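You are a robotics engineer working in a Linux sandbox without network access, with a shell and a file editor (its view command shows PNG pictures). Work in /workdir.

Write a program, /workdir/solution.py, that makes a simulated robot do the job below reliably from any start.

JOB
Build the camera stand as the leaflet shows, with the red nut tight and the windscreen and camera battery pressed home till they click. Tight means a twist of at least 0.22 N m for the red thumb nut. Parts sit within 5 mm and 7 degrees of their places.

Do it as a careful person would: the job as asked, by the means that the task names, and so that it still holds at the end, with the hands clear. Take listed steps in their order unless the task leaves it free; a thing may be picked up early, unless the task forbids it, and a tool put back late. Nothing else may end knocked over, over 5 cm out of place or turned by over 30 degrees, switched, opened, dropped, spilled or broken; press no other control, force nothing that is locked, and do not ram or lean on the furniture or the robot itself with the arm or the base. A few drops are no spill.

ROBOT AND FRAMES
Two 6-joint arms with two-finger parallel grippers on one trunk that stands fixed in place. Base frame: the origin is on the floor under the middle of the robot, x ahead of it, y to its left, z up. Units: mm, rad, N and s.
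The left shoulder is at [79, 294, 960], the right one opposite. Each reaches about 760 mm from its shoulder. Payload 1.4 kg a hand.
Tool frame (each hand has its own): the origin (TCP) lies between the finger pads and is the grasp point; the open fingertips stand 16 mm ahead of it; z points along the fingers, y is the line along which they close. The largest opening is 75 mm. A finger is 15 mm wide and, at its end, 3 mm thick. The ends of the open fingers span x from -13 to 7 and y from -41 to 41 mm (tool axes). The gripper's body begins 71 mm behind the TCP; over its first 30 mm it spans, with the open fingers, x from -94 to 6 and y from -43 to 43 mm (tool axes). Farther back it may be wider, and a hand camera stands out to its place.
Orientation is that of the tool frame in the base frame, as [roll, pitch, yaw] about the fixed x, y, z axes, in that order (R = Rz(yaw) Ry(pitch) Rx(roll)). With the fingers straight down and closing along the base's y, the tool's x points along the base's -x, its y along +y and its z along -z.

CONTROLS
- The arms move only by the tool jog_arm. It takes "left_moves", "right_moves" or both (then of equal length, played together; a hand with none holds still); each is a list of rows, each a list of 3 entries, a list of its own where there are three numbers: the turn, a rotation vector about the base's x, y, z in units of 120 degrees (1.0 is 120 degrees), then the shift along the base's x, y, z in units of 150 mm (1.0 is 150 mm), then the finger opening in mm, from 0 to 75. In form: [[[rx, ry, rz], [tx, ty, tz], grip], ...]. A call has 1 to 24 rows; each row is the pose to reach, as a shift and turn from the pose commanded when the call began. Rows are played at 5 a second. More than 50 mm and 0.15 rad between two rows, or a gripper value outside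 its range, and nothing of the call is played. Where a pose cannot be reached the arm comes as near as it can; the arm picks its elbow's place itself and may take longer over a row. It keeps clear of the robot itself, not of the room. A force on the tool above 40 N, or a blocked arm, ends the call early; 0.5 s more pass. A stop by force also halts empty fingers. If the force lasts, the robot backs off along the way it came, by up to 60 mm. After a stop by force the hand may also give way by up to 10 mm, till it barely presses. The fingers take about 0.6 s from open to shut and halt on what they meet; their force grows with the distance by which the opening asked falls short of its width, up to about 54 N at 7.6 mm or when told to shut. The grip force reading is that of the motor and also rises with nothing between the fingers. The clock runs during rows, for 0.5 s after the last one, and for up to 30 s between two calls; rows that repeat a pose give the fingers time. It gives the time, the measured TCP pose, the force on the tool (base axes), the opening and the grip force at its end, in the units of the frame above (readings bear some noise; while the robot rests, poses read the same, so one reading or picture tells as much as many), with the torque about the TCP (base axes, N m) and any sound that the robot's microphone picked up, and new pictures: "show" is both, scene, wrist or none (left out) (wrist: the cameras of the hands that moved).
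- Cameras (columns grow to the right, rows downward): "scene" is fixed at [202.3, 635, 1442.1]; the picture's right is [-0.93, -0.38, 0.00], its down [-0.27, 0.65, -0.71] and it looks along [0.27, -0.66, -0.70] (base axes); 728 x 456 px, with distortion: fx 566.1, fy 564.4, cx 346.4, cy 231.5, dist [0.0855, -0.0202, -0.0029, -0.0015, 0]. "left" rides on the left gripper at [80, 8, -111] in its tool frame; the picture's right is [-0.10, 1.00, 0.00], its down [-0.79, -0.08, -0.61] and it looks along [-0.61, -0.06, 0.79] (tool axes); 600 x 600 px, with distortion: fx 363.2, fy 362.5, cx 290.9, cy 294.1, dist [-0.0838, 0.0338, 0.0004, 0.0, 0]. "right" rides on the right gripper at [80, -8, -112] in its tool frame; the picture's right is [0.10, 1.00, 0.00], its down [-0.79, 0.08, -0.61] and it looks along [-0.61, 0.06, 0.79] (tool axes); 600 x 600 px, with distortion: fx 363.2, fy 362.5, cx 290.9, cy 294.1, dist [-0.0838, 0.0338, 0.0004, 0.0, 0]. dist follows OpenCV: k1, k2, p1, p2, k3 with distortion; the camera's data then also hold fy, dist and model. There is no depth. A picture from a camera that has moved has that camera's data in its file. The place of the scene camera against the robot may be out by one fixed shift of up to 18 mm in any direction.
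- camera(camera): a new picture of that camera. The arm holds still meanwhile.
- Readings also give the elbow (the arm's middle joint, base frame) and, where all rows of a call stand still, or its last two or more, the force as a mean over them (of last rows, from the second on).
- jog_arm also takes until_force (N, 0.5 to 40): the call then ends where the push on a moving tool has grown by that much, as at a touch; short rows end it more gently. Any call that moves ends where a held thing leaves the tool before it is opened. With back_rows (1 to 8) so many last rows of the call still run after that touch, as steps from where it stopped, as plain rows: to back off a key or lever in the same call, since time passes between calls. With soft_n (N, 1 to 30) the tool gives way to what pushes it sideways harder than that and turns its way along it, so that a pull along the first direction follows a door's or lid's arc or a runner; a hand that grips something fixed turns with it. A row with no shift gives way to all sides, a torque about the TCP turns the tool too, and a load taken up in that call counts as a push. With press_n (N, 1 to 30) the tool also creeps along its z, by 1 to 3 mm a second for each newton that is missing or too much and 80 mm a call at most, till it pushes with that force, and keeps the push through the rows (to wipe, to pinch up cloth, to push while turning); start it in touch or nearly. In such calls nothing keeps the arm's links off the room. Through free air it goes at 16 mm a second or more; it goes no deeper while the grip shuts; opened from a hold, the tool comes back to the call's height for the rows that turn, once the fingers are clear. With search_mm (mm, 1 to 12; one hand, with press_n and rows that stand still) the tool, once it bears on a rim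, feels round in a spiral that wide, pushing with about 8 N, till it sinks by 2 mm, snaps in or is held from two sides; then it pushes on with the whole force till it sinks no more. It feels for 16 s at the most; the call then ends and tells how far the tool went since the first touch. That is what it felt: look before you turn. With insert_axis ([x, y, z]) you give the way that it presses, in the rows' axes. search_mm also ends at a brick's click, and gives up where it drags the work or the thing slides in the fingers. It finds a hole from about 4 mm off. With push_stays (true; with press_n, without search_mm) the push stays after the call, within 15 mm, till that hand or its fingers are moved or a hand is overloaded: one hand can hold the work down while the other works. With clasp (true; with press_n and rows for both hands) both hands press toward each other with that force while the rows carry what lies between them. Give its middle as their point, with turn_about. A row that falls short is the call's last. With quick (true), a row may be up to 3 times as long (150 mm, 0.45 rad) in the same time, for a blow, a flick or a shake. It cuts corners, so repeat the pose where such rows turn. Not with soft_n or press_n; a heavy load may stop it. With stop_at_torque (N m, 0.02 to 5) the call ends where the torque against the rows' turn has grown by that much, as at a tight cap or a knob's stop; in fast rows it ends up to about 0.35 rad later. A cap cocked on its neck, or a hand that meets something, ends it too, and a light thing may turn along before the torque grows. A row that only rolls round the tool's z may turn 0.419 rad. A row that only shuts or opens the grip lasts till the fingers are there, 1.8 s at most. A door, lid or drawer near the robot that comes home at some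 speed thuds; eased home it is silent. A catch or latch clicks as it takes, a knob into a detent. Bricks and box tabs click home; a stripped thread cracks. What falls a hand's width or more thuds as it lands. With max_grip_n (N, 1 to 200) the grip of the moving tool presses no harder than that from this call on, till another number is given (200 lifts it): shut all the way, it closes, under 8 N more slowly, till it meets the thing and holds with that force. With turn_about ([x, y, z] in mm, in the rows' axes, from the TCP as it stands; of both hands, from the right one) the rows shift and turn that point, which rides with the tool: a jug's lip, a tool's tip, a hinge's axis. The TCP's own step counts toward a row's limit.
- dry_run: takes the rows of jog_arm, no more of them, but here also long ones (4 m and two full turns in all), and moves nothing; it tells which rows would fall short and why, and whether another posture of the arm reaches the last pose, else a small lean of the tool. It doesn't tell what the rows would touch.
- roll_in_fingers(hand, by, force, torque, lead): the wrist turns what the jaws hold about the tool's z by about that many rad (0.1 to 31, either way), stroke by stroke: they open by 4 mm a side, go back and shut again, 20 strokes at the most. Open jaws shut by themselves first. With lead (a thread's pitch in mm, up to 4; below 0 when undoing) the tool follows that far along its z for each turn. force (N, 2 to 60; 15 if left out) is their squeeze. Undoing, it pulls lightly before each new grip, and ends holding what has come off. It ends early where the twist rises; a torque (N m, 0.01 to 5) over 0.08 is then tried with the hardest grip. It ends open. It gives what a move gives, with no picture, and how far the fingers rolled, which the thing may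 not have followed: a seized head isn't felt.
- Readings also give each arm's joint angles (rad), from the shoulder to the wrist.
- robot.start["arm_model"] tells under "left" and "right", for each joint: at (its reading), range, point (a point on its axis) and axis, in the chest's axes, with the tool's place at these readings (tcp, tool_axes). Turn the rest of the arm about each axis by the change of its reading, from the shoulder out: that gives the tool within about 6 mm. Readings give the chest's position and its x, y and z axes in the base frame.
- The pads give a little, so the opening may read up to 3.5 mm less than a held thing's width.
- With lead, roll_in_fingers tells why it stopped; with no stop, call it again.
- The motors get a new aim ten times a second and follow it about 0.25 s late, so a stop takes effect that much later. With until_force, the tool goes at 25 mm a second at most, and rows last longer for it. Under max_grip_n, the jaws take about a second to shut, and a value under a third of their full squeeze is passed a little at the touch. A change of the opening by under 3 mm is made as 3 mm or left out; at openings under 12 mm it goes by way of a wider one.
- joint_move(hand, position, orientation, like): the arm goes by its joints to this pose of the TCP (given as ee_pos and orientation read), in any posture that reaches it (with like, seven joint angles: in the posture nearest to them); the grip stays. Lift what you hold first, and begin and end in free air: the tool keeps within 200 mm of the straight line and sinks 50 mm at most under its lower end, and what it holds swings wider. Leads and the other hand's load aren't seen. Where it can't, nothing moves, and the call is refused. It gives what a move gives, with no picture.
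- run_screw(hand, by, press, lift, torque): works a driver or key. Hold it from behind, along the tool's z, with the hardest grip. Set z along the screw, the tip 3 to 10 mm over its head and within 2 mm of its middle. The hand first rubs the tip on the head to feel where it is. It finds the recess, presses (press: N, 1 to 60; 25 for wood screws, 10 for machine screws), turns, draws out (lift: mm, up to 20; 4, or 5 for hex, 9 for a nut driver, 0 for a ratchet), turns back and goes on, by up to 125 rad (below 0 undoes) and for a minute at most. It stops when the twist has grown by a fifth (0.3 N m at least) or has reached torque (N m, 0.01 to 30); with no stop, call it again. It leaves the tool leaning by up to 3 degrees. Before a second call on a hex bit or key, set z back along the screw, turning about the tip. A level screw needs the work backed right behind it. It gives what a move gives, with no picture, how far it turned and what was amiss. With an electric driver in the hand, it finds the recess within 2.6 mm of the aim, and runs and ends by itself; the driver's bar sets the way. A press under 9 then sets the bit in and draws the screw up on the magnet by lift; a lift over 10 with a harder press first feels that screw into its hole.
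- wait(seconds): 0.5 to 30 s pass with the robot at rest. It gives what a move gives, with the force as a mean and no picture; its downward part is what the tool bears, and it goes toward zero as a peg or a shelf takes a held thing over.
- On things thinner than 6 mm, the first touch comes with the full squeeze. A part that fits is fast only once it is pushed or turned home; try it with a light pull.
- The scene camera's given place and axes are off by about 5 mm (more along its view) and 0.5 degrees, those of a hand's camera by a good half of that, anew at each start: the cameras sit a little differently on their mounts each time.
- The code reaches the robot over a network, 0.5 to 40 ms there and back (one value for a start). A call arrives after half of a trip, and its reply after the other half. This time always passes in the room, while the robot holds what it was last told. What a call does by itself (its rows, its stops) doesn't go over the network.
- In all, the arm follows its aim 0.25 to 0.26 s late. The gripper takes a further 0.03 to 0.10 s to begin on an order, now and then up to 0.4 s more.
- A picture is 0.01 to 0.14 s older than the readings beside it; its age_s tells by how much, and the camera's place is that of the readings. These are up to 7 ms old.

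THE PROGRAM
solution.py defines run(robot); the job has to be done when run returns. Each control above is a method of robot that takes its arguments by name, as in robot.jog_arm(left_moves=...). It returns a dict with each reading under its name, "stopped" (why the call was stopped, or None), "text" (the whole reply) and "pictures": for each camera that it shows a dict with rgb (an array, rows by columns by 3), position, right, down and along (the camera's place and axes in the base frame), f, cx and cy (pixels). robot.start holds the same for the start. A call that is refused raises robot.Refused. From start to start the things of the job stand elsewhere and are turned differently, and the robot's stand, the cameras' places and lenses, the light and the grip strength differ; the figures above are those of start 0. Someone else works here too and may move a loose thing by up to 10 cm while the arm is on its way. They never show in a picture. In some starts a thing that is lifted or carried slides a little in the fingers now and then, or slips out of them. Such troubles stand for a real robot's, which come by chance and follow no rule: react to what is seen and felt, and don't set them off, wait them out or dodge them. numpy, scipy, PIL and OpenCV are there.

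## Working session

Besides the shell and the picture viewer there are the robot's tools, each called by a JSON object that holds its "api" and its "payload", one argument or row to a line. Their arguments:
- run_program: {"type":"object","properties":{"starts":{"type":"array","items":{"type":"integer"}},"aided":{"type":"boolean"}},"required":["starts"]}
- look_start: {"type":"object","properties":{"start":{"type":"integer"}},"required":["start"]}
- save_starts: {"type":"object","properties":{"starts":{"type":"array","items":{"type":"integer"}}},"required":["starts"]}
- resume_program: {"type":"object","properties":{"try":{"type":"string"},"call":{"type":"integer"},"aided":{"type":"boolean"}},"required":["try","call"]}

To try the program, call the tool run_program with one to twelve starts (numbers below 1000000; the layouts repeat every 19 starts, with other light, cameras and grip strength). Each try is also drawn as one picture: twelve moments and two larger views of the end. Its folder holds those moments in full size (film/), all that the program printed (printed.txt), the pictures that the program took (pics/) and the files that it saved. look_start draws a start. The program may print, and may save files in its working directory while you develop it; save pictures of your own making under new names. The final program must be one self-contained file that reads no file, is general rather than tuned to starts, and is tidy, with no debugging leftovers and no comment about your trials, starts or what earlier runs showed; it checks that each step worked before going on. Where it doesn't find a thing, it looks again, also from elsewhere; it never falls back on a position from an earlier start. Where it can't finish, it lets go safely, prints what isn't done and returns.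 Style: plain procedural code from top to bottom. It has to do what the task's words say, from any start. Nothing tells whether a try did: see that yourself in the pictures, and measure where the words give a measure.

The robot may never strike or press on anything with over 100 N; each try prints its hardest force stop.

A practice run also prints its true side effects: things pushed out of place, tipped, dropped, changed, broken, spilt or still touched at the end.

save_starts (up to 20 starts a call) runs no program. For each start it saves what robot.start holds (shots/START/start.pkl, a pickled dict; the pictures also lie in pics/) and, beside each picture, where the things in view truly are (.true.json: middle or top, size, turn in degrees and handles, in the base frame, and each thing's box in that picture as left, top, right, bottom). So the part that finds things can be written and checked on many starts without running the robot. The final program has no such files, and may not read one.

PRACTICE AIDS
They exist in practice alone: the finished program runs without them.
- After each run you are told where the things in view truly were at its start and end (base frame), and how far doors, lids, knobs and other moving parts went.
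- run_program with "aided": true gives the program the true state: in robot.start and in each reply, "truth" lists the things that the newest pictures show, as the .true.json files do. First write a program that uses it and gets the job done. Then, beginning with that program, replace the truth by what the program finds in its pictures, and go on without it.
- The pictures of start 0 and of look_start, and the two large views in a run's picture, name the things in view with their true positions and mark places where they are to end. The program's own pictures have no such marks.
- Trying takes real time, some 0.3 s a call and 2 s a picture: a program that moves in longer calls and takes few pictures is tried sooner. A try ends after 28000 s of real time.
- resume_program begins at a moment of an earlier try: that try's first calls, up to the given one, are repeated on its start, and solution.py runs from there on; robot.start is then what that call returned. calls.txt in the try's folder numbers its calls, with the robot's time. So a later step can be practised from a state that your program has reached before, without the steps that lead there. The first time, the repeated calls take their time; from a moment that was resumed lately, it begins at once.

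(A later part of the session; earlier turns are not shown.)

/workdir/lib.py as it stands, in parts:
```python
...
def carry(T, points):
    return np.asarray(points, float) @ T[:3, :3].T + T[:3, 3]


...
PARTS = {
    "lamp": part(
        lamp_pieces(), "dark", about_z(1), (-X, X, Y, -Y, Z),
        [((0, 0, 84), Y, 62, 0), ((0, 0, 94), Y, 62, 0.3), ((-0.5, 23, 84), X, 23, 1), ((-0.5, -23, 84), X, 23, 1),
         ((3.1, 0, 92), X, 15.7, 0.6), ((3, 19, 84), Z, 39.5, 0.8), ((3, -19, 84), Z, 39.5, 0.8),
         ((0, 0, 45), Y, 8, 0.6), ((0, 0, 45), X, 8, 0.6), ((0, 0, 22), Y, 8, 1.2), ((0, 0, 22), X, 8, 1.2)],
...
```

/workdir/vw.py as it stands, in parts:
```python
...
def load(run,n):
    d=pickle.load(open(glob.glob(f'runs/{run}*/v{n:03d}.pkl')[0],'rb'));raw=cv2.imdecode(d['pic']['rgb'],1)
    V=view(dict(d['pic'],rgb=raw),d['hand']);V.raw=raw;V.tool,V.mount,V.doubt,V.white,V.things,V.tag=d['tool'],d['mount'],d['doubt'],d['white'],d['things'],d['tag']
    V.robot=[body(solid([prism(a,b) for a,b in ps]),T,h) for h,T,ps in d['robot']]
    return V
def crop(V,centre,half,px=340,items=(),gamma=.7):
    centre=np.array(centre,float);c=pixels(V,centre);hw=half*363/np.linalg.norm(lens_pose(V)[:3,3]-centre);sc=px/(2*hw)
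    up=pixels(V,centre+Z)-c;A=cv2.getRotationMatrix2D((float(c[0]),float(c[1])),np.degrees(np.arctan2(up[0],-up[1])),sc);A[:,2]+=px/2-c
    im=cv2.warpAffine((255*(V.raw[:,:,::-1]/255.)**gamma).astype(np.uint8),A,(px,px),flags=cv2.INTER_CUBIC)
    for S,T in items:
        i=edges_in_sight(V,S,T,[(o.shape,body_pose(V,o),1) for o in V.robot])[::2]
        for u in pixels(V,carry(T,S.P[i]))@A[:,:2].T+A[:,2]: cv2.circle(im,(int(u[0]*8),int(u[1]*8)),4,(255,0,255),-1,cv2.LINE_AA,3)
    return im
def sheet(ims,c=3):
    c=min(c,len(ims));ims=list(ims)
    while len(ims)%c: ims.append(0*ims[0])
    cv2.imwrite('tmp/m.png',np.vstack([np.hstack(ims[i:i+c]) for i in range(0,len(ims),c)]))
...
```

View /workdir/tmp/m.png

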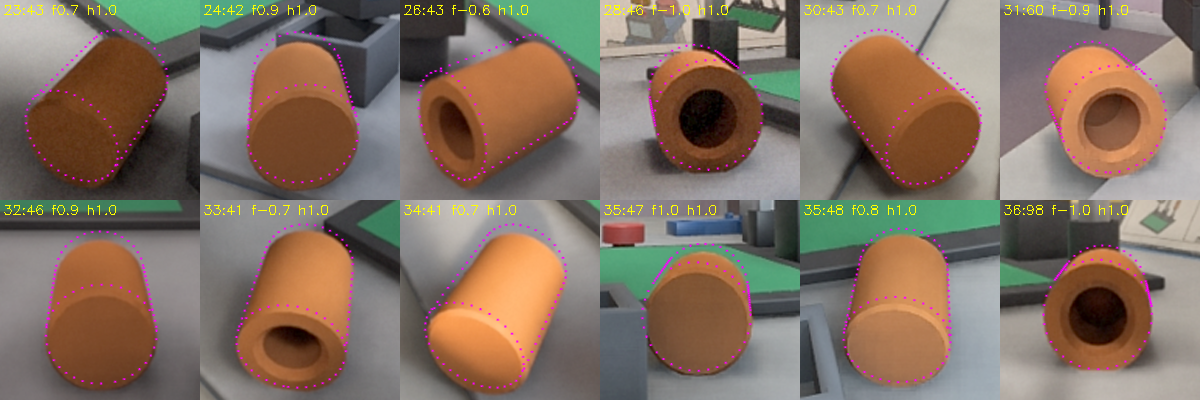

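```bash
cd /workdir && python - <<'E'
from vw import *
S=PARTS['windscreen'];out=pickle.load(open('tmp/hollow.pkl','rb'));ims=[]
for e in out:
    if e['wrong'] or e['run'] in('033_start41','035_start51'):
        V=load(e['run'],e['n']);print(e['run'],e['n'],e['facing'].round(2),e['h'],e['wrong'],e['pose'][:3,2],V.things['windscreen'][2][:3,2]);ims.append(crop(V,carry(e['pose'],S.middle),32,200,[(S,e['pose'])]))
sheet(ims,6)
E
for r in 033_start41 035_start51; do awk '/STATE windscreen /{p=1} p{print; n++; if(n==7) exit}' runs/$r/log.txt | cut -c1-200; done
```

```text
033_start41 47 0.88 1.0 True [-0.53  0.85  0.01] [-0.54  0.84  0.01]
033_start41 80 -0.6 1.0 False [-1.   -0.01 -0.01] [1. 0. 0.]
035_start51 47 0.94 1.0 True [-0.22 -0.97  0.01] [-0.22 -0.98 -0.  ]
035_start51 48 0.88 1.0 True [-0.23 -0.97 -0.04] [-0.22 -0.98 -0.  ]
035_start51 83 0.96 1.0 False [-0.04 -1.   -0.04] [0.04 1.   0.04]
[149 299s] STATE windscreen 149
[152 308s]   look_at v047 left [-159.8  -31.4   15.2] kit 0.86
[152 308s] make_sure windscreen [0, 0] [-1.0, 1.0] calls 3 changed True
[153 322s] take windscreen right w30.0 slant[0. 0. 0.]0 p[-147.9  -51.9   22.4] tilt16 az123 grasp [-7.4  0.  32. ] [ 1.   0.  -0.3]
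[155 326s] o048 r kit0.94 (1.0 -0.6 -0.1|-0.1 -0.1 0.0) windscreen 1.00/116 (0.2 -0.2 -0.8|-1.0 -0.1 -0.0)
[160 333s] o049 r kit0.96 (0.5 -0.3 -0.3|-0.0 0.1 -0.1) windscreen 0.87/135 (0.0 -0.0 -0.1|0.1 0.0 -0.0)
[160 333s] put_in windscreen p[ 59.6 -85.  105.2] tilt75 az75
[132 285s] STATE windscreen 132
[135 293s]   look_at v047 right [ -33.4 -151.1   14.9] kit 0.87
[137 296s]   look_at v048 right [ -33.4 -151.1   14.9] kit 0.79
[137 296s] make_sure windscreen [0, 0] [0.4, -0.4, -1.0, 1.0] calls 5 changed True
[137 296s] take windscreen right w30.0 slant[0. 0. 0.]0 p[ -31.6 -134.2   26.8] tilt21 az-58 grasp [12.3  0.  25.3] [-1.   0.  -0.3]
[139 310s] o049 r kit0.87 (0.1 0.1 -0.3|-0.0 0.1 0.2) windscreen 0.91/144 (0.1 0.1 -0.3|-0.0 0.1 -0.1)
[145 318s] o050 r kit0.88 (-0.6 0.5 -0.7|0.0 0.1 0.0) windscreen 0.97/123 (0.1 -0.0 -0.1|-0.2 -0.0 -0.1)
```

View /workdir/tmp/m.png

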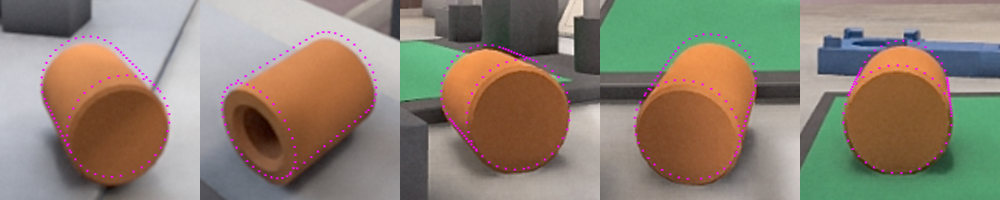

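```bash
cd /workdir && cat > ms4.py <<'E'
import sys,glob,re,collections
D=collections.defaultdict(list)
for run in sys.argv[1:]:
    for d in sorted(glob.glob(f'runs/{run}*/log.txt')):
        prev=''
        for l in open(d):
            if ' misfit ' in l and 'TROUBLE' not in l:
                m=re.findall(r'([a-z]{3,}) (\d\.\d\d)/(\d+)',prev)
                if len(m)==2: D[m[0][0]+'>'+m[1][0][:3]].append((float(m[0][1]),int(m[0][2]),d.split('/')[1].replace('_start',':')))
            prev=l
for n in D: print(n,len(D[n]),sorted(D[n])[:9])
E
python ms4.py 029 033 035 037 042 043
```

```text
lamp>dif 253 [(0.15, 740, '043:90'), (0.17, 733, '043:90'), (0.18, 565, '043:90'), (0.2, 578, '043:90'), (0.21, 736, '043:90'), (0.22, 563, '043:90'), (0.27, 564, '043:90'), (0.28, 565, '043:90'), (0.3, 511, '043:90')]
microphone>win 212 [(0.0, 0, '033:41'), (0.81, 183, '029:35'), (0.82, 361, '033:47'), (0.83, 92, '029:34'), (0.83, 201, '029:26'), (0.83, 252, '033:47'), (0.83, 305, '037:65'), (0.83, 327, '042:87'), (0.84, 91, '033:49')]
post>arm 177 [(0.78, 249, '035:58'), (0.8, 118, '043:91'), (0.81, 230, '043:91'), (0.82, 217, '043:91'), (0.83, 507, '042:87'), (0.84, 231, '043:91'), (0.84, 509, '042:87'), (0.84, 526, '042:87'), (0.85, 221, '029:36')]
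post>nut 179 [(0.77, 238, '033:42'), (0.78, 191, '033:42'), (0.78, 227, '033:42'), (0.79, 351, '029:26'), (0.8, 348, '029:26'), (0.81, 365, '029:26'), (0.82, 369, '029:26'), (0.84, 338, '035:57'), (0.84, 364, '037:66')]
arm>cam 186 [(0.79, 848, '033:42'), (0.8, 1060, '029:34'), (0.81, 577, '033:41'), (0.81, 988, '037:72'), (0.81, 1030, '033:42'), (0.81, 1080, '029:30'), (0.82, 980, '029:26'), (0.82, 984, '029:34'), (0.82, 986, '029:34')]
camera>bat 198 [(0.52, 388, '035:57'), (0.53, 398, '035:57'), (0.53, 560, '035:57'), (0.53, 563, '035:57'), (0.54, 384, '035:57'), (0.54, 387, '035:57'), (0.54, 430, '035:57'), (0.54, 465, '035:57'), (0.54, 566, '035:57')]
```

```bash
cd /workdir && ls && wc -l src/*.py
```

```text
aa.py
aside.py
ba.py
d1.py
data.py
dev.py
drop.py
e1.py
e2.py
e3.py
ed.py
explib.py
h1.py
h2.py
hold.py
hw.py
k1.py
k2.py
k3.py
k4.py
k5.py
k6.py
k7.py
kin.py
lay.py
lg
lib.py
lint.py
mf.py
mk.py
models0.py
mont.py
ms.py
ms2.py
ms3.py
ms4.py
om.py
p1.py
p2.py
p3.py
p4.py
p5.py
p6.py
p7.py
pics
pinch.py
pl.py
r1.py
r2.py
runs
s1.py
shots
solution.py
src
st.py
start0
sv.py
t1.py
t2.py
t3.py
t4.py
t5.py
t6.py
t7.py
tmp
vis.py
vw.py
wv.py
x1.py
x2.py
x3.py
   230 src/a_geometry.py
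   200 src/b_models.py
    58 src/c_arm.py
   152 src/d_vision.py
   105 src/e_hands.py
   228 src/f_motion.py
   166 src/g_looking.py
   309 src/h_finding.py
   291 src/i_grasps.py
   252 src/j_handling.py
   262 src/k_fitting.py
   110 src/z_run.py
  2363 total
```

```bash
cd /workdir && cat src/k_fitting.py
```

```text
# ---------------------------------------------------------------- putting the parts in

def watch(job, hand, name):
    """Sets the free hand's camera to see the seat from aside, if it can; gives the hands that see it."""
    S, watcher, tool = PARTS[name], job.hands[OTHER[hand.name]], tool_pose(hand)
    entry = raised(seat_of(job, name), S.depth)
    sight = unit((tool @ hand.mount)[:3, 3] - entry[:3, 3])
    keep_off = [(grown(part_of_arm, 22), pose)
                for T in (tool, raised(tool, -S.depth - 20), backed(raised(tool, -S.depth - 20), APPROACH))
                for part_of_arm, pose in arm_solids(hand, postures_for(hand, T)[0], WIDEST)]
    try:
        travel(job, watcher, viewpoint(
            job, watcher, carry(entry, np.vstack([ring(8, 6, 3), ring(8, 6, 15)])), (190, 230, 280, 340),
            lambda back: 2.5 * np.abs(back @ sight) + 2 * np.abs(back[:, 2] - 0.42), (name,), keep_off), WIDEST)
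    except Trouble:
        park(job, watcher)
        return [hand]
    return [hand, watcher]


def with_base(name, spread):
    return ({PARTS[name].base: SEATED} if PARTS[name].base in PARTS else {}) | {name: spread}


def misfit(job, hands, name, height):
    """Sees how the held part stands to its seat; gives the tool pose that has it so far above, and the step to that."""
    b, S, hand = job.things[name], PARTS[name], hands[0]
    seen = observe(job, hands, with_base(name, IN_HAND))[1][name]
    if not seen.good and not seen.hidden:
        raise Trouble(f"the {name} does not show in the {hand.name} hand")
    pose = place_of(job, b)
    goal = raised(nearest_turn(S, seat_of(job, name), pose), height)
    return goal @ inv(b.pose), apart(pose, goal)


def line_up(job, hands, name):
    """Brings the held part just over its seat's mouth; gives the tool pose in which it would be home."""
    hand, b, height = hands[0], job.things[name], PARTS[name].depth + 5
    for tolerance in (0.7, 0.9, 1.2, np.inf):
        pose, step = misfit(job, hands, name, height)
        if max(np.linalg.norm(step[:2]), abs(step[2]) / 4, size(step)[1] / 2) < tolerance:
            return raised(pose, -height)
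        home_in(job, hand, pose, b.pose[:3, 3])


def shake(job, hand, tip, radius):
    """Circles and twists a little about the commanded pose, so that a part pressed on a rim slips in."""
    lever, aim = frame(tip), hand.aim
    play(job, hand, [shove(aim @ lever, np.sin(t) * np.r_[radius * np.cos(7 * t), radius * np.sin(7 * t), 0, 0, 0,
                                                        0.05 * np.sin(5 * t)]) @ inv(lever)
                     for t in np.linspace(0, np.pi, 24)])


def clicked(job):
    return "snap" in job.heard or "click" in job.heard


def ease_off(job, hand):
    play(job, hand, steps_to(hand.aim, apart(hand.aim, hand.read), 4, 0.03))


def sink(job, hand, home):
    """Lowers the held part into its seat, shaking it on the rim and leaning on it inside; gives the height left."""
    S, tip = PARTS[hand.load], job.things[hand.load].pose[:3, 3]

    def height():
        return carry(tool_pose(hand), tip)[2] - carry(home, tip)[2]

    start, slack, top = tool_pose(hand), apart(hand.read, hand.aim), height()
    now, force, shakes, job.heard = top, 0, [2, 3.5], ""
    snaps_in = S.clicks and not S.give
    for _ in range(30):
        outside = now > S.rim - 1.5
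        goal = max(now - (4 if force else 11), S.rim - (1 if force else 4) if outside else S.slack - 2)
        aim = leaning(hand, shove(reading_at(hand, raised(start, goal - top)), slack), tip, force)
        play(job, hand, steps_to(hand.aim, apart(hand.aim, aim), 2, 0.02) + [aim] * 2)
        before, now = now, height()
        if clicked(job) or now < S.slack + 1.5 + force / 3 and not snaps_in:
            break
        if before - now > 2:
            continue
        if now < S.rim - 2 or not force:
            force += 2
        elif shakes:
            shake(job, hand, tip, shakes.pop(0))
            now = height()
        else:
            break
        if force > S.push or hand.force[2] > 30:
            break
    if S.clicks and clicked(job):
        job.fast.add(hand.load)
    if force:
        ease_off(job, hand)
    return now


def is_seated(job, name):
    S = PARTS[name]
    return not differ(S, job.things[name].pose, seat_of(job, name), *((5, 9) if name in job.fast else S.play))


def height_in_seat(job, name):
    """How far a part that stands in its seat is from home; inf if it is held, stands askew or lies elsewhere."""
    b, seat = job.things[name], seat_of(job, name)
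    step = apart(seat, nearest_turn(b.shape, b.pose, seat))
    inside = np.linalg.norm(step[:2]) < 5 and -8 < step[2] < b.shape.rim - 2 and size(step)[1] < 9
    return step[2] if inside and b.hand is None else np.inf


def inspect(job, hands, name):
    """Sees where a part that was let go has come to rest and which way it faces, if need be from elsewhere."""
    b, S = job.things[name], PARTS[name]
    views, bodies = observe(job, hands, with_base(name, SETTLING))
    if not bodies[name].good:
        hunt(job, name)
    elif S.facings > 1:
        b.rivals = [(20 * (k == 0), b.pose @ T) for k, T in enumerate(about_z(S.facings))]
        weigh_rivals(job, name, views)
    if S.facings > 1:
        make_sure(job, name)


def put_in(job, name):
    """Brings the held part into its seat and lets it go."""
    b, S = job.things[name], PARTS[name]
    hand = job.hands[b.hand]
    park(job, job.hands[OTHER[hand.name]])
    travel(job, hand, raised(seat_of(job, name), S.depth + 20) @ inv(b.pose))
    hands = watch(job, hand, name)
    for _ in range(3):
        home = line_up(job, hands, name)
        if sink(job, hand, home) < S.rim - 4 or name in job.fast:
            break
        glide(job, hand, raised(home, S.depth + 14), 4)
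    else:
        raise Trouble(f"the {name} does not enter its seat")
    if name not in job.fast:
        step = misfit(job, hands, name, 0)[1]
        if -step[2] > S.rim - 2 or size(step)[1] > 13:
            raise Trouble(f"the {name} slid in the fingers instead of entering its seat")
    let_go(job, hand)
    inspect(job, hands, name)


def press_home(job, name):
    """Presses on a part's top with the shut fingertips, harder and harder, till it clicks."""
    b, S, tip = job.things[name], PARTS[name], np.array([5.6, 0, FINGERTIP])
    top = frame(carry(b.pose, S.corners[:, 2].max() * Z))
    tools = np.array([top @ spin(Z, heading) @ spin(Y, 180 - tilt) @ frame(-tip)
                      for heading in range(-90, 91, 10) for tilt in range(10, 61, 5)])
    costs = {side: tool_costs(hand, tools, np.zeros(len(tools)), 25, obstacles(job, hand, (name,), False), 0)
             + np.linalg.norm(twists(hand, postures_for(hand, tools), tip)[:, 3:], axis=1) / 40
             for side, hand in job.hands.items()}
    hand = job.hands[min(HANDS, key=lambda side: costs[side].min())]
    if costs[hand.name].min() == np.inf:
        raise Trouble(f"the {name} cannot be pressed home")
    pose = tools[costs[hand.name].argmin()]
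    park(job, job.hands[OTHER[hand.name]])
    travel(job, hand, raised(pose, 20), 0)
    observe(job, [hand], with_base(name, SETTLING))
    pose = frame(carry(b.pose, S.corners[:, 2].max() * Z)) @ inv(top) @ pose
    home_in(job, hand, raised(pose, 3), tip)
    spot, base, job.heard = carry(reading_at(hand, pose), tip), hand.aim, ""
    for force in range(2, 36 if S.clicks else 10, 3):
        miss = spot - carry(hand.read, tip)
        base = frame(miss * [0.5, 0.5, 0]) @ raised(base, carry(hand.read, tip)[2] - 2 - carry(base, tip)[2])
        aim = leaning(hand, base, tip, force)
        stopped = play(job, hand, steps_to(hand.aim, apart(hand.aim, aim), 2, 0.03) + [aim] * 3, may_stop=True)
        if clicked(job) or stopped or hand.force[2] > 33:
            break
    if clicked(job) or hand.force[2] > 28:
        job.fast.add(name)
    ease_off(job, hand)
    glide(job, hand, raised(tool_pose(hand), 25), 6)
    inspect(job, [hand], name)


TIGHT, NUT_PITCH = 0.38, 1.0
NUT_GRIP, NUT_TIP, NUT_OPENING = 16.0, np.array([0, 0, FINGERTIP - 6]), 43.0


def round_nut(centre, tilt, headings):
    return np.array([frame(centre) @ spin(Z, heading) @ spin(Y, 180 - tilt) @ frame(-NUT_TIP) for heading in headings])


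def widest_stroke(job):
    """The hand, its tilt and the headings, clockwise, that let it turn the nut farthest in one stroke."""
    centre, headings, best = carry(seat_of(job, "nut"), NUT_GRIP * Z), np.arange(120, -121, -6), (0,)
    for hand, tilt in product(job.hands.values(), (35, 40, 45, 50, 55)):
        tools = round_nut(centre, tilt, headings)
        free = tool_costs(hand, tools, np.full(len(tools), 33.0), 7, obstacles(job, hand, ("nut",), False), 10) < np.inf
        for stretch in np.split(np.arange(len(free)), np.flatnonzero(~free)):
            stretch = stretch[free[stretch]]
            stretch = stretch[max(0, len(stretch) - 19) // 2:][:19]
            if len(stretch) - abs(tilt - 44) / 10 > best[0]:
                best = len(stretch) - abs(tilt - 44) / 10, hand, tilt, headings[stretch]
    if best[0] < 5:
        raise Trouble("no hand has room to turn the nut")
    return best[1:]


def twist_on(hand):
    return (hand.torque - np.cross(hand.read[:3, :3] @ NUT_TIP / 1000, hand.force))[2]


def screw_down(job):
    """Turns the nut stroke by stroke, at last in small steps, till it takes well over the twist that is asked."""
    b, spread = job.things["nut"], (0.5, 0.5, 2, 1, 1, 8)
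    hand, tilt, headings = widest_stroke(job)
    park(job, job.hands[OTHER[hand.name]])
    travel(job, hand, backed(round_nut(carry(b.pose, NUT_GRIP * Z), tilt, headings)[0], 30), NUT_OPENING)
    observe(job, [hand], {"nut": spread, "post": SEATED})
    glide(job, hand, round_nut(carry(b.pose, NUT_GRIP * Z), tilt, headings)[0], 5)
    idle, near, twist = [0.15], False, 0
    for stroke in range(int(3600 / np.ptp(headings))):
        poses = [reading_at(hand, T) for T in round_nut(carry(b.pose, NUT_GRIP * Z), tilt, headings)]
        hand.grip = 0
        if near:
            set_grip(job, hand, 0, max_grip_n=200)
            for pose in poses[1:]:
                play(job, hand, [pose] * 3)
                twist = twist_on(hand) - np.median(idle)
                if twist > TIGHT:
                    break
        else:
            near = play(job, hand, [hand.aim, *poses[1:], poses[-1]], may_stop=True, max_grip_n=25, stop_at_torque=0.15)
            idle.append(twist_on(hand))
            near = near or idle[-1] > np.median(idle) + 0.12
        held = 28 < hand.width < 36
        if near:
            play(job, hand, [hand.read])
        if twist > TIGHT or not held:
            break
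        hand.grip, k = NUT_OPENING, np.argmin([size(apart(hand.read, T))[1] for T in poses])
        play(job, hand, [hand.aim, *poses[k::-1], poses[0]], max_grip_n=200)
        b.pose = raised(b.pose, NUT_PITCH * (headings[k] - headings[0]) / 360)
        if stroke % 5 == 4:
            observe(job, [hand], {"nut": spread, "post": SEATED, "arm": SETTLING})
    hand.held_width = 34
    back_off(job, hand)
    observe(job, [hand], {"nut": spread, "post": SEATED, "arm": SETTLING})
    if not (held and twist > TIGHT):
        raise Trouble("the nut does not come tight")
    job.fast.add("nut")


def bring_home(job, name):
    """Picks a part up, changes the grasp till it suits the seat, and puts the part in."""
    for _ in range(10):
        b = job.things[name]
        if b.hand is None:
            pick_up(job, name)
            continue
        (cost,), (turned,) = seating_costs(job, name, present_grasp(job, name))[b.hand]
        if cost < np.inf:
            b.pose = b.pose @ inv(turned)
            return put_in(job, name)
        regrasp(job, name)
    raise Trouble(f"the {name} does not come to lie well in a hand")
```

```bash
cd /workdir && cat src/z_run.py src/j_handling.py
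```

```text
# ---------------------------------------------------------------- the job

ATTEMPTS = 7


def survey(job):
    """Finds the cameras' places on the hands, the kit and all the parts."""
    for hand in job.hands.values():
        hand.kit = frame((450, 50, 745))
        fit_mount(hand, view(job.robot.start["pictures"][hand.name], hand.name))
    job.things["unknown"] = body(solid([*LOW_THINGS.pieces, box(30, 190, 50, 300, 0, 192)]), np.eye(4))
    views = []
    park(job, job.hands["right"])
    for name, spots in (("left", ((-110, 150), (50, 280))), ("right", ((-120, -130), (0, -320), (130, -100)))):
        views.append(find_kit(job, name))
        hand = job.hands[name]
        if name == "left":
            job.hands["right"].kit = hand.kit
        for spot in spots:
            travel(job, hand, viewpoint(job, hand, square(30, 30, 75, spot), (270, 320, 370), from_above))
            views.append(look(job, hand))
        park(job, hand)
    del job.things["unknown"]
    for name in ("post", "microphone", "diffuser", "nut", "arm", "windscreen", "battery", "lamp", "camera"):
        found = search(job, name, views, holder_poses(PARTS[name]))
        if found:
            adopt(job, name, found)
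        else:
            attempt(job, hunt, name, views)


def attempt(job, step, *arguments):
    """Does a step and tells whether it went through."""
    try:
        step(job, *arguments)
        return True
    except (Trouble, job.robot.Refused, ValueError, LookupError, cv2.error) as trouble:
        print(f"{step.__name__}: {trouble}")
        return False


def get_clear(job, hand):
    """Takes a hand out of what it was doing: a loaded one rises, an empty one opens and draws back."""
    ease_off(job, hand)
    if hand.load in job.fast:
        let_go(job, hand)
    elif hand.load:
        withdraw(job, hand, raised(tool_pose(hand), PARTS[hand.load].depth + 15), 5)
    elif clearance(hand, posture(hand)[None], obstacles(job, hand), hand.width)[0] < 12 or hand.grip == 0:
        hand.held_width = hand.width
        back_off(job, hand)


def recover(job, name, tries):
    """Frees the hands after trouble and finds out anew where the part is."""
    for hand in sorted(job.hands.values(), key=lambda hand: hand.load is not None):
        hand.shunned.append(tool_pose(hand))
        attempt(job, get_clear, hand)
    for hand in job.hands.values():
        if hand.load and (not attempt(job, check_hold, hand) or tries % 2 == 0 and PARTS[name].firm):
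            put_aside(job, hand)
    if not any(hand.load for hand in job.hands.values()):
        hunt(job, name)


def mount(job, name, tries):
    """Does what is left to do for one part and checks the outcome."""
    S = PARTS[name]
    if tries:
        recover(job, name, tries)
    elif name not in job.things:
        hunt(job, name)
    if height_in_seat(job, name) == np.inf or tries % 3 == 2 and name != "nut" and not is_seated(job, name):
        job.fast.discard(name)
        bring_home(job, name)
    height = height_in_seat(job, name)
    if height < np.inf and name == "nut":
        screw_down(job)
    elif height < np.inf and (name not in job.fast if S.clicks else height > S.play[0] - 1):
        press_home(job, name)
    if not is_seated(job, name) or S.clicks and name not in job.fast:
        raise Trouble(f"the {name} does not sit in its place")
    job.done.add(name)
    for hand in job.hands.values():
        hand.shunned = []


def build(job):
    for name in PARTS:
        if name not in job.done and not any(attempt(job, mount, name, tries) for tries in range(ATTEMPTS)):
            raise Trouble(f"giving up on the {name}")


def run(robot):
    """Builds the stand, frees the hands and tells how far it got."""
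    job = SimpleNamespace(robot=robot, hands={name: new_hand(name, robot.start) for name in HANDS},
                          things={}, lost={}, fast=set(), done=set(), heard="")
    if attempt(job, survey):
        attempt(job, build)
    for hand in job.hands.values():
        if len(job.done) < len(PARTS):
            attempt(job, get_clear, hand)
        if hand.load:
            attempt(job, put_aside, hand)
    for hand in job.hands.values():
        attempt(job, park, hand)
    left = [name for name in PARTS if name not in job.done]
    print("Not done: " + ", ".join(left) if left else "The camera stand is built.")


# ---------------------------------------------------------------- picking up, passing on and setting down

# Spreads: by about how many mm and degrees a part may differ from where it is thought to be.
IN_HAND, SLID, SWUNG = (4, 0.5, 4, 1.5, 8, 1.5), (8, 1, 8, 3, 18, 3), (6, 1, 6, 3, 12, 3)
OFFERED = (3, 3, 3, 2, 2, 2)
SEATED, SETTLING, STANDING = (0.4, 0.4, 1.5, 0.7, 0.7, 1.5), (1.5, 1.5, 6, 2.5, 3.5, 2.5), (0.4, 0.4, 1, 1, 1, 3)
COARSE, FINE = (10, 8, 6, 4, 3, 2, 1.5, 1, 1), (5, 4, 3, 2, 1.5, 1, 1, 0.8, 0.8)


def squashed(S, axis, ratio):
    """A soft shape pressed flatter along an axis."""
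    A, S = np.eye(3) + (ratio - 1) * np.outer(axis, axis), copy(S)
    planes = np.c_[S.planes[:, :3] @ inv(A), S.planes[:, 3]]
    S.planes = planes / np.linalg.norm(planes[:, :3], axis=1, keepdims=True)
    S.P, S.tangent, S.N1, S.N2 = S.P @ A, unit(S.tangent @ A), unit(S.N1 @ inv(A)), unit(S.N2 @ inv(A))
    return S


def shape_now(job, b):
    hand = job.hands.get(b.hand)
    return squashed(b.shape, b.pose[1, :3], (hand.width + 0.5) / hand.held_width) if hand and b.shape.give else b.shape


def swung(pose):
    """The poses in the tool frame that a held part can come to by swinging between the fingertips."""
    return [frame(8 * Z) @ spin(Y, angle) @ frame(-8 * Z) @ pose for angle in range(15, 360, 15)]


def best_start(views, b, others, hints):
    """Puts a body where its edges fit best, of its own pose, the hints and poses within about twice its spread."""
    steps = np.random.default_rng(0).normal(size=(15, 6)) * np.r_[b.spread[:3], np.radians(b.spread[3:])] * 1.8
    best = None
    for k, pose in enumerate([b.pose, *hints, *[nudge(b.pivot, step) @ inv(b.pivot) @ b.pose for step in steps]]):
        trial = body(b.shape, pose, b.hand, b.spread, b.pivot)
        settle([copy(V) for V in views], [trial], COARSE, others)
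        trial.score = trial.met - 0.5 * trial.seen - 8 * (k > len(hints))
        best = trial if best is None or trial.score > best.score else best
        if best.share > 0.72 and k >= len(hints):
            break
    b.pose = best.pose


def observe(job, hands, spreads):
    """Looks with these hands' cameras and fits the named things, each within its spread, and the hands together."""
    views = [look(job, hand) for hand in hands]
    own = [V.hand for V in views]
    bodies = {}
    for name, spread in spreads.items():
        b = job.things[name]
        pose = place_of(job, b)
        bodies[name] = (body(shape_now(job, b), b.pose, b.hand, spread, np.eye(4)) if b.hand in own else
                        body(shape_now(job, b), pose, None, spread, pose if spread in (SEATED, SETTLING) else None))
    others = [body(KIT, np.eye(4)), *things_as_seen(job, views, spreads)]
    for name, b in bodies.items():
        hints = ([nearest_turn(b.shape, seat_of(job, name), b.pose)] if b.spread == SETTLING else
                 swung(b.pose) if b.spread == SWUNG else [])
        best_start(views, b, others + [o for o in bodies.values() if o is not b], hints)
    settle(views, list(bodies.values()), FINE, others)
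    for name, b in bodies.items():
        b.hidden = b.seen <= 25
        b.good = b.share > 0.55 and not b.hidden
    if all(b.good or b.hidden for b in bodies.values()):
        for hand, V in zip(hands, views):
            learn(hand, V)
    for name, b in bodies.items():
        old = job.things[name]
        if b.good:
            pose = nearest_turn(b.shape, b.pose, old.pose if b.hand == old.hand else place_of(job, old))
            pose = grounded(b.shape, pose) if b.spread == RESTING else pose
            old.pose = pose if b.hand == old.hand else inv(tool_pose(job.hands[old.hand])) @ pose
    return views, bodies


def take(job, hand, name, grasp, width, slant=np.eye(4), excess=3):
    """Shuts the fingers on a part that lies about or that the other hand holds."""
    b = job.things[name]
    giver, planned = job.hands.get(b.hand), place_of(job, b) @ grasp @ slant
    travel(job, hand, backed(planned, APPROACH), opened(width))
    spread = OFFERED if giver else RESTING if lift_for(job, name) == FREE_LIFT else STANDING
    if not observe(job, [hand], {name: spread})[1][name].good:
        if giver:
            observe(job, [hand, giver], {name: SWUNG})
        raise Trouble(f"the {name} is not where it was")
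    pose = place_of(job, b) @ grasp @ slant
    if leeway(postures_for(hand, pose))[0] < 0.03:
        pose = frame(pose[:3, 3], planned[:3, :3])
    glide(job, hand, backed(pose, 20), hold=2)
    glide(job, hand, pose, 5, hold=2)
    miss = size(apart(tool_pose(hand), pose))[0]
    if miss > 6:
        raise Trouble(f"the {hand.name} hand met something on its way to the {name}")
    if miss > 1.5 or slant[:3, 3].any():
        glide(job, hand, raised(pose, -2.5 * slant[:3, 3].any()), 5)
    tire_of(b.shape, grasp)
    set_grip(job, hand, 0, max_grip_n=b.shape.squeeze if width > 6 else 200)
    if not max(width - 4 - b.shape.give, 1) < hand.width < width + excess:
        raise Trouble(f"the {hand.name} hand did not get hold of the {name}")
    b.pose, b.hand = inv(grasp @ frame(slant[:3, 3])), hand.name
    hand.load, hand.held_width = name, width
    if giver:
        back_off(job, giver)


def back_off(job, hand):
    """Opens the fingers a little and draws them back."""
    hand.load = None
    set_grip(job, hand, opened(hand.held_width, 9), max_grip_n=200)
    withdraw(job, hand, backed(tool_pose(hand), APPROACH), 8)


def let_go(job, hand):
    b = job.things[hand.load]
    b.pose, b.hand = place_of(job, b), None
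    back_off(job, hand)


def check_hold(job, hand):
    """Finds how the part lies in the fingers."""
    if not any(observe(job, [hand], {hand.load: spread})[1][hand.load].good for spread in (IN_HAND, SLID)):
        observe(job, [hand], {hand.load: SWUNG})
        raise Trouble(f"the {hand.load} does not show in the {hand.name} hand")


def weigh_rivals(job, name, views):
    """Lets these views speak for or against each of the ways in which a part might lie."""
    b, S, others = job.things[name], PARTS[name], things_as_seen(job, [], (name,))
    masks = [unexplained(V, S.colour, others) for V in views]
    fits = [rate(S, pose, views, masks, others) for _, pose in b.rivals]
    gains = [40 * hollow_match(views[0], S, fit.pose, others) if S.hollow else fit.score for fit in fits]
    b.rivals = [(score + gain, pose) for (score, pose), gain in zip(b.rivals, gains)]
    b.rivals.sort(key=lambda rival: -rival[0])
    b.pose = b.rivals[0][1]
    return any(plausible(fit) for fit in fits)


def make_sure(job, name):
    """Looks at a part from close by till it is clear which way round it lies."""
    b, S, taken = job.things[name], PARTS[name], []
    while len(b.rivals) > 1 and b.rivals[0][0] - b.rivals[1][0] < 45 and len(taken) < 4:
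        faces = np.array([pose[:3, :3] @ S.telltale for _, pose in b.rivals[:2]]).T
        V = look_at(job, carry(b.pose, S.skin[::40]), (170, 210, 260), lambda back: 4 * (
            1 - (back @ faces).max(1)) + sum(2 * (back @ old > 0.9) for old in taken), (name,))
        taken.append(unit(lens_pose(V)[:3, 3] - carry(b.pose, S.middle)))
        if not weigh_rivals(job, name, [V]):
            raise Trouble(f"the {name} is not where it was")
    b.rivals = []


def put_aside(job, hand):
    """Lays the held part down on a free spot: on one of its sides if the hand can do that, else as it hangs."""
    name, b = hand.load, job.things[hand.load]
    S, hanging = b.shape, frame(R=place_of(job, b)[:3, :3])
    hanging = frame(-carry(hanging, S.middle) * [1, 1, 0] - carry(hanging, S.corners)[:, 2].min() * Z) @ hanging
    poses = [pose @ T for pose in resting_poses(job, name, S.rests[:max(S.firm, 1)], 6) for T in S.turns]
    poses += resting_poses(job, name, [hanging], 6)
    tools = np.reshape([raised(pose, height) @ inv(b.pose) for height in (3, 10, 25) for pose in poses], (-1, 4, 4))
    widths, solids = np.full(len(tools), hand.held_width), obstacles(job, hand, (), False)
    for k in np.flatnonzero(tool_costs(hand, tools, widths, 60, None, 10) < np.inf):
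        if tool_costs(hand, tools[[k]], widths[[k]], 60, solids, 10)[0] < np.inf:
            park(job, job.hands[OTHER[hand.name]])
            travel(job, hand, raised(tools[k], 60))
            glide(job, hand, raised(tools[k], -2), 4, may_stop=True, until_force=15)
            return let_go(job, hand)
    raise Trouble(f"there is no place to lay the {name} down")


def fetch(job, name):
    """Takes a part out of a tight spot and lays it down where there is more room."""
    hand, grasp, width = choose_pinch(job, name)
    park(job, job.hands[OTHER[hand.name]])
    take(job, hand, name, grasp, width, excess=12)
    glide(job, hand, raised(tool_pose(hand), FREE_LIFT), 6)
    put_aside(job, hand)
    hunt(job, name)


def pick_up(job, name):
    """Lifts a part with the grasp that leads best to its seat, or else fetches it out to where that can be done."""
    make_sure(job, name)
    pick, lift = choose_pick(job, name), lift_for(job, name)
    if pick is None:
        return fetch(job, name)
    hand, grasp, width, slant = pick
    park(job, job.hands[OTHER[hand.name]])
    take(job, hand, name, grasp, width, slant)
    glide(job, hand, raised(tool_pose(hand), lift), 6)
    check_hold(job, hand)


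def present_grasp(job, name):
    b = job.things[name]
    return grasp_list([inv(b.pose)], [job.hands[b.hand].held_width], [0], MADE)


def set_down(job, hand, pose):
    b = job.things[hand.load]
    travel(job, hand, raised(pose, 25) @ inv(b.pose))
    check_hold(job, hand)
    glide(job, hand, raised(pose, 8) @ inv(b.pose), hold=2)
    glide(job, hand, raised(pose, -1) @ inv(b.pose), 3)
    let_go(job, hand)
    b.pose = pose


def hand_over(job, giver, grasp, width, meeting):
    name, taker = giver.load, job.hands[OTHER[giver.name]]
    park(job, taker)
    travel(job, giver, meeting @ inv(job.things[name].pose))
    check_hold(job, giver)
    take(job, taker, name, grasp, width)
    park(job, giver)
    check_hold(job, taker)


def meeting_is_free(job, name, grasp, meeting):
    """Whether both arms have room at a meeting."""
    b = job.things[name]
    giver, taker = job.hands[b.hand], job.hands[OTHER[b.hand]]
    given, taken = (np.concatenate([postures_for(hand, backed(T, length)) for length in (0, APPROACH)])
                    for hand, T in ((giver, meeting @ inv(b.pose)), (taker, meeting @ grasp)))
    return (clearance(giver, given, obstacles(job, giver, (name,), False), WIDEST, load_skin(job, giver)).min() > 20
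            and clearance(taker, taken, obstacles(job, taker, (name,), False), WIDEST).min() > 20
            and clearance(taker, taken, arm_solids(giver, given[0])[1:], WIDEST).min() > 25
            and clearance(giver, given, arm_solids(taker, taken[0])[1:], WIDEST).min() > 25)


def regrasp(job, name):
    """Sets the held part down or passes it to the other hand, whichever brings it nearer to its seat."""
    S, hand = PARTS[name], job.hands[job.things[name].hand]
    grasps, held, lying_about = grasps_of(S), present_grasp(job, name), resting_poses(job, name, S.rests[:S.firm])
    values = {side: costs for side, (costs, _) in seating_costs(job, name, grasps).items()}
    solids = {side: obstacles(job, job.hands[side], (name,), False) for side in HANDS}
    for _ in range(3):
        downs = []
        for pose in lying_about:
            (cost,), (turned,) = access(hand, S, held, pose, FREE_LIFT, solids[hand.name], 10)
            if cost < np.inf:
                onward = min((access(job.hands[side], S, grasps, pose, FREE_LIFT, solids[side])[0]
                              + grasps.costs + values[side]).min() for side in HANDS)
                downs.append((cost + REGRASP + onward, pose @ turned))
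        cost, pose = min(downs, key=lambda down: down[0], default=(np.inf, None))
        ways = handovers(job, S, hand, held, [0], grasps, values[OTHER[hand.name]])
        for passing, _, grasp, width, meeting in ways[:300]:
            if passing + 0.5 < cost and meeting_is_free(job, name, grasp, meeting):
                return hand_over(job, hand, grasp, width, meeting)
        if cost < np.inf:
            return set_down(job, hand, pose)
        values = with_regrasp(job, name, grasps, values, {side: grasps.costs for side in HANDS})
    put_aside(job, hand)
    hunt(job, name)
```

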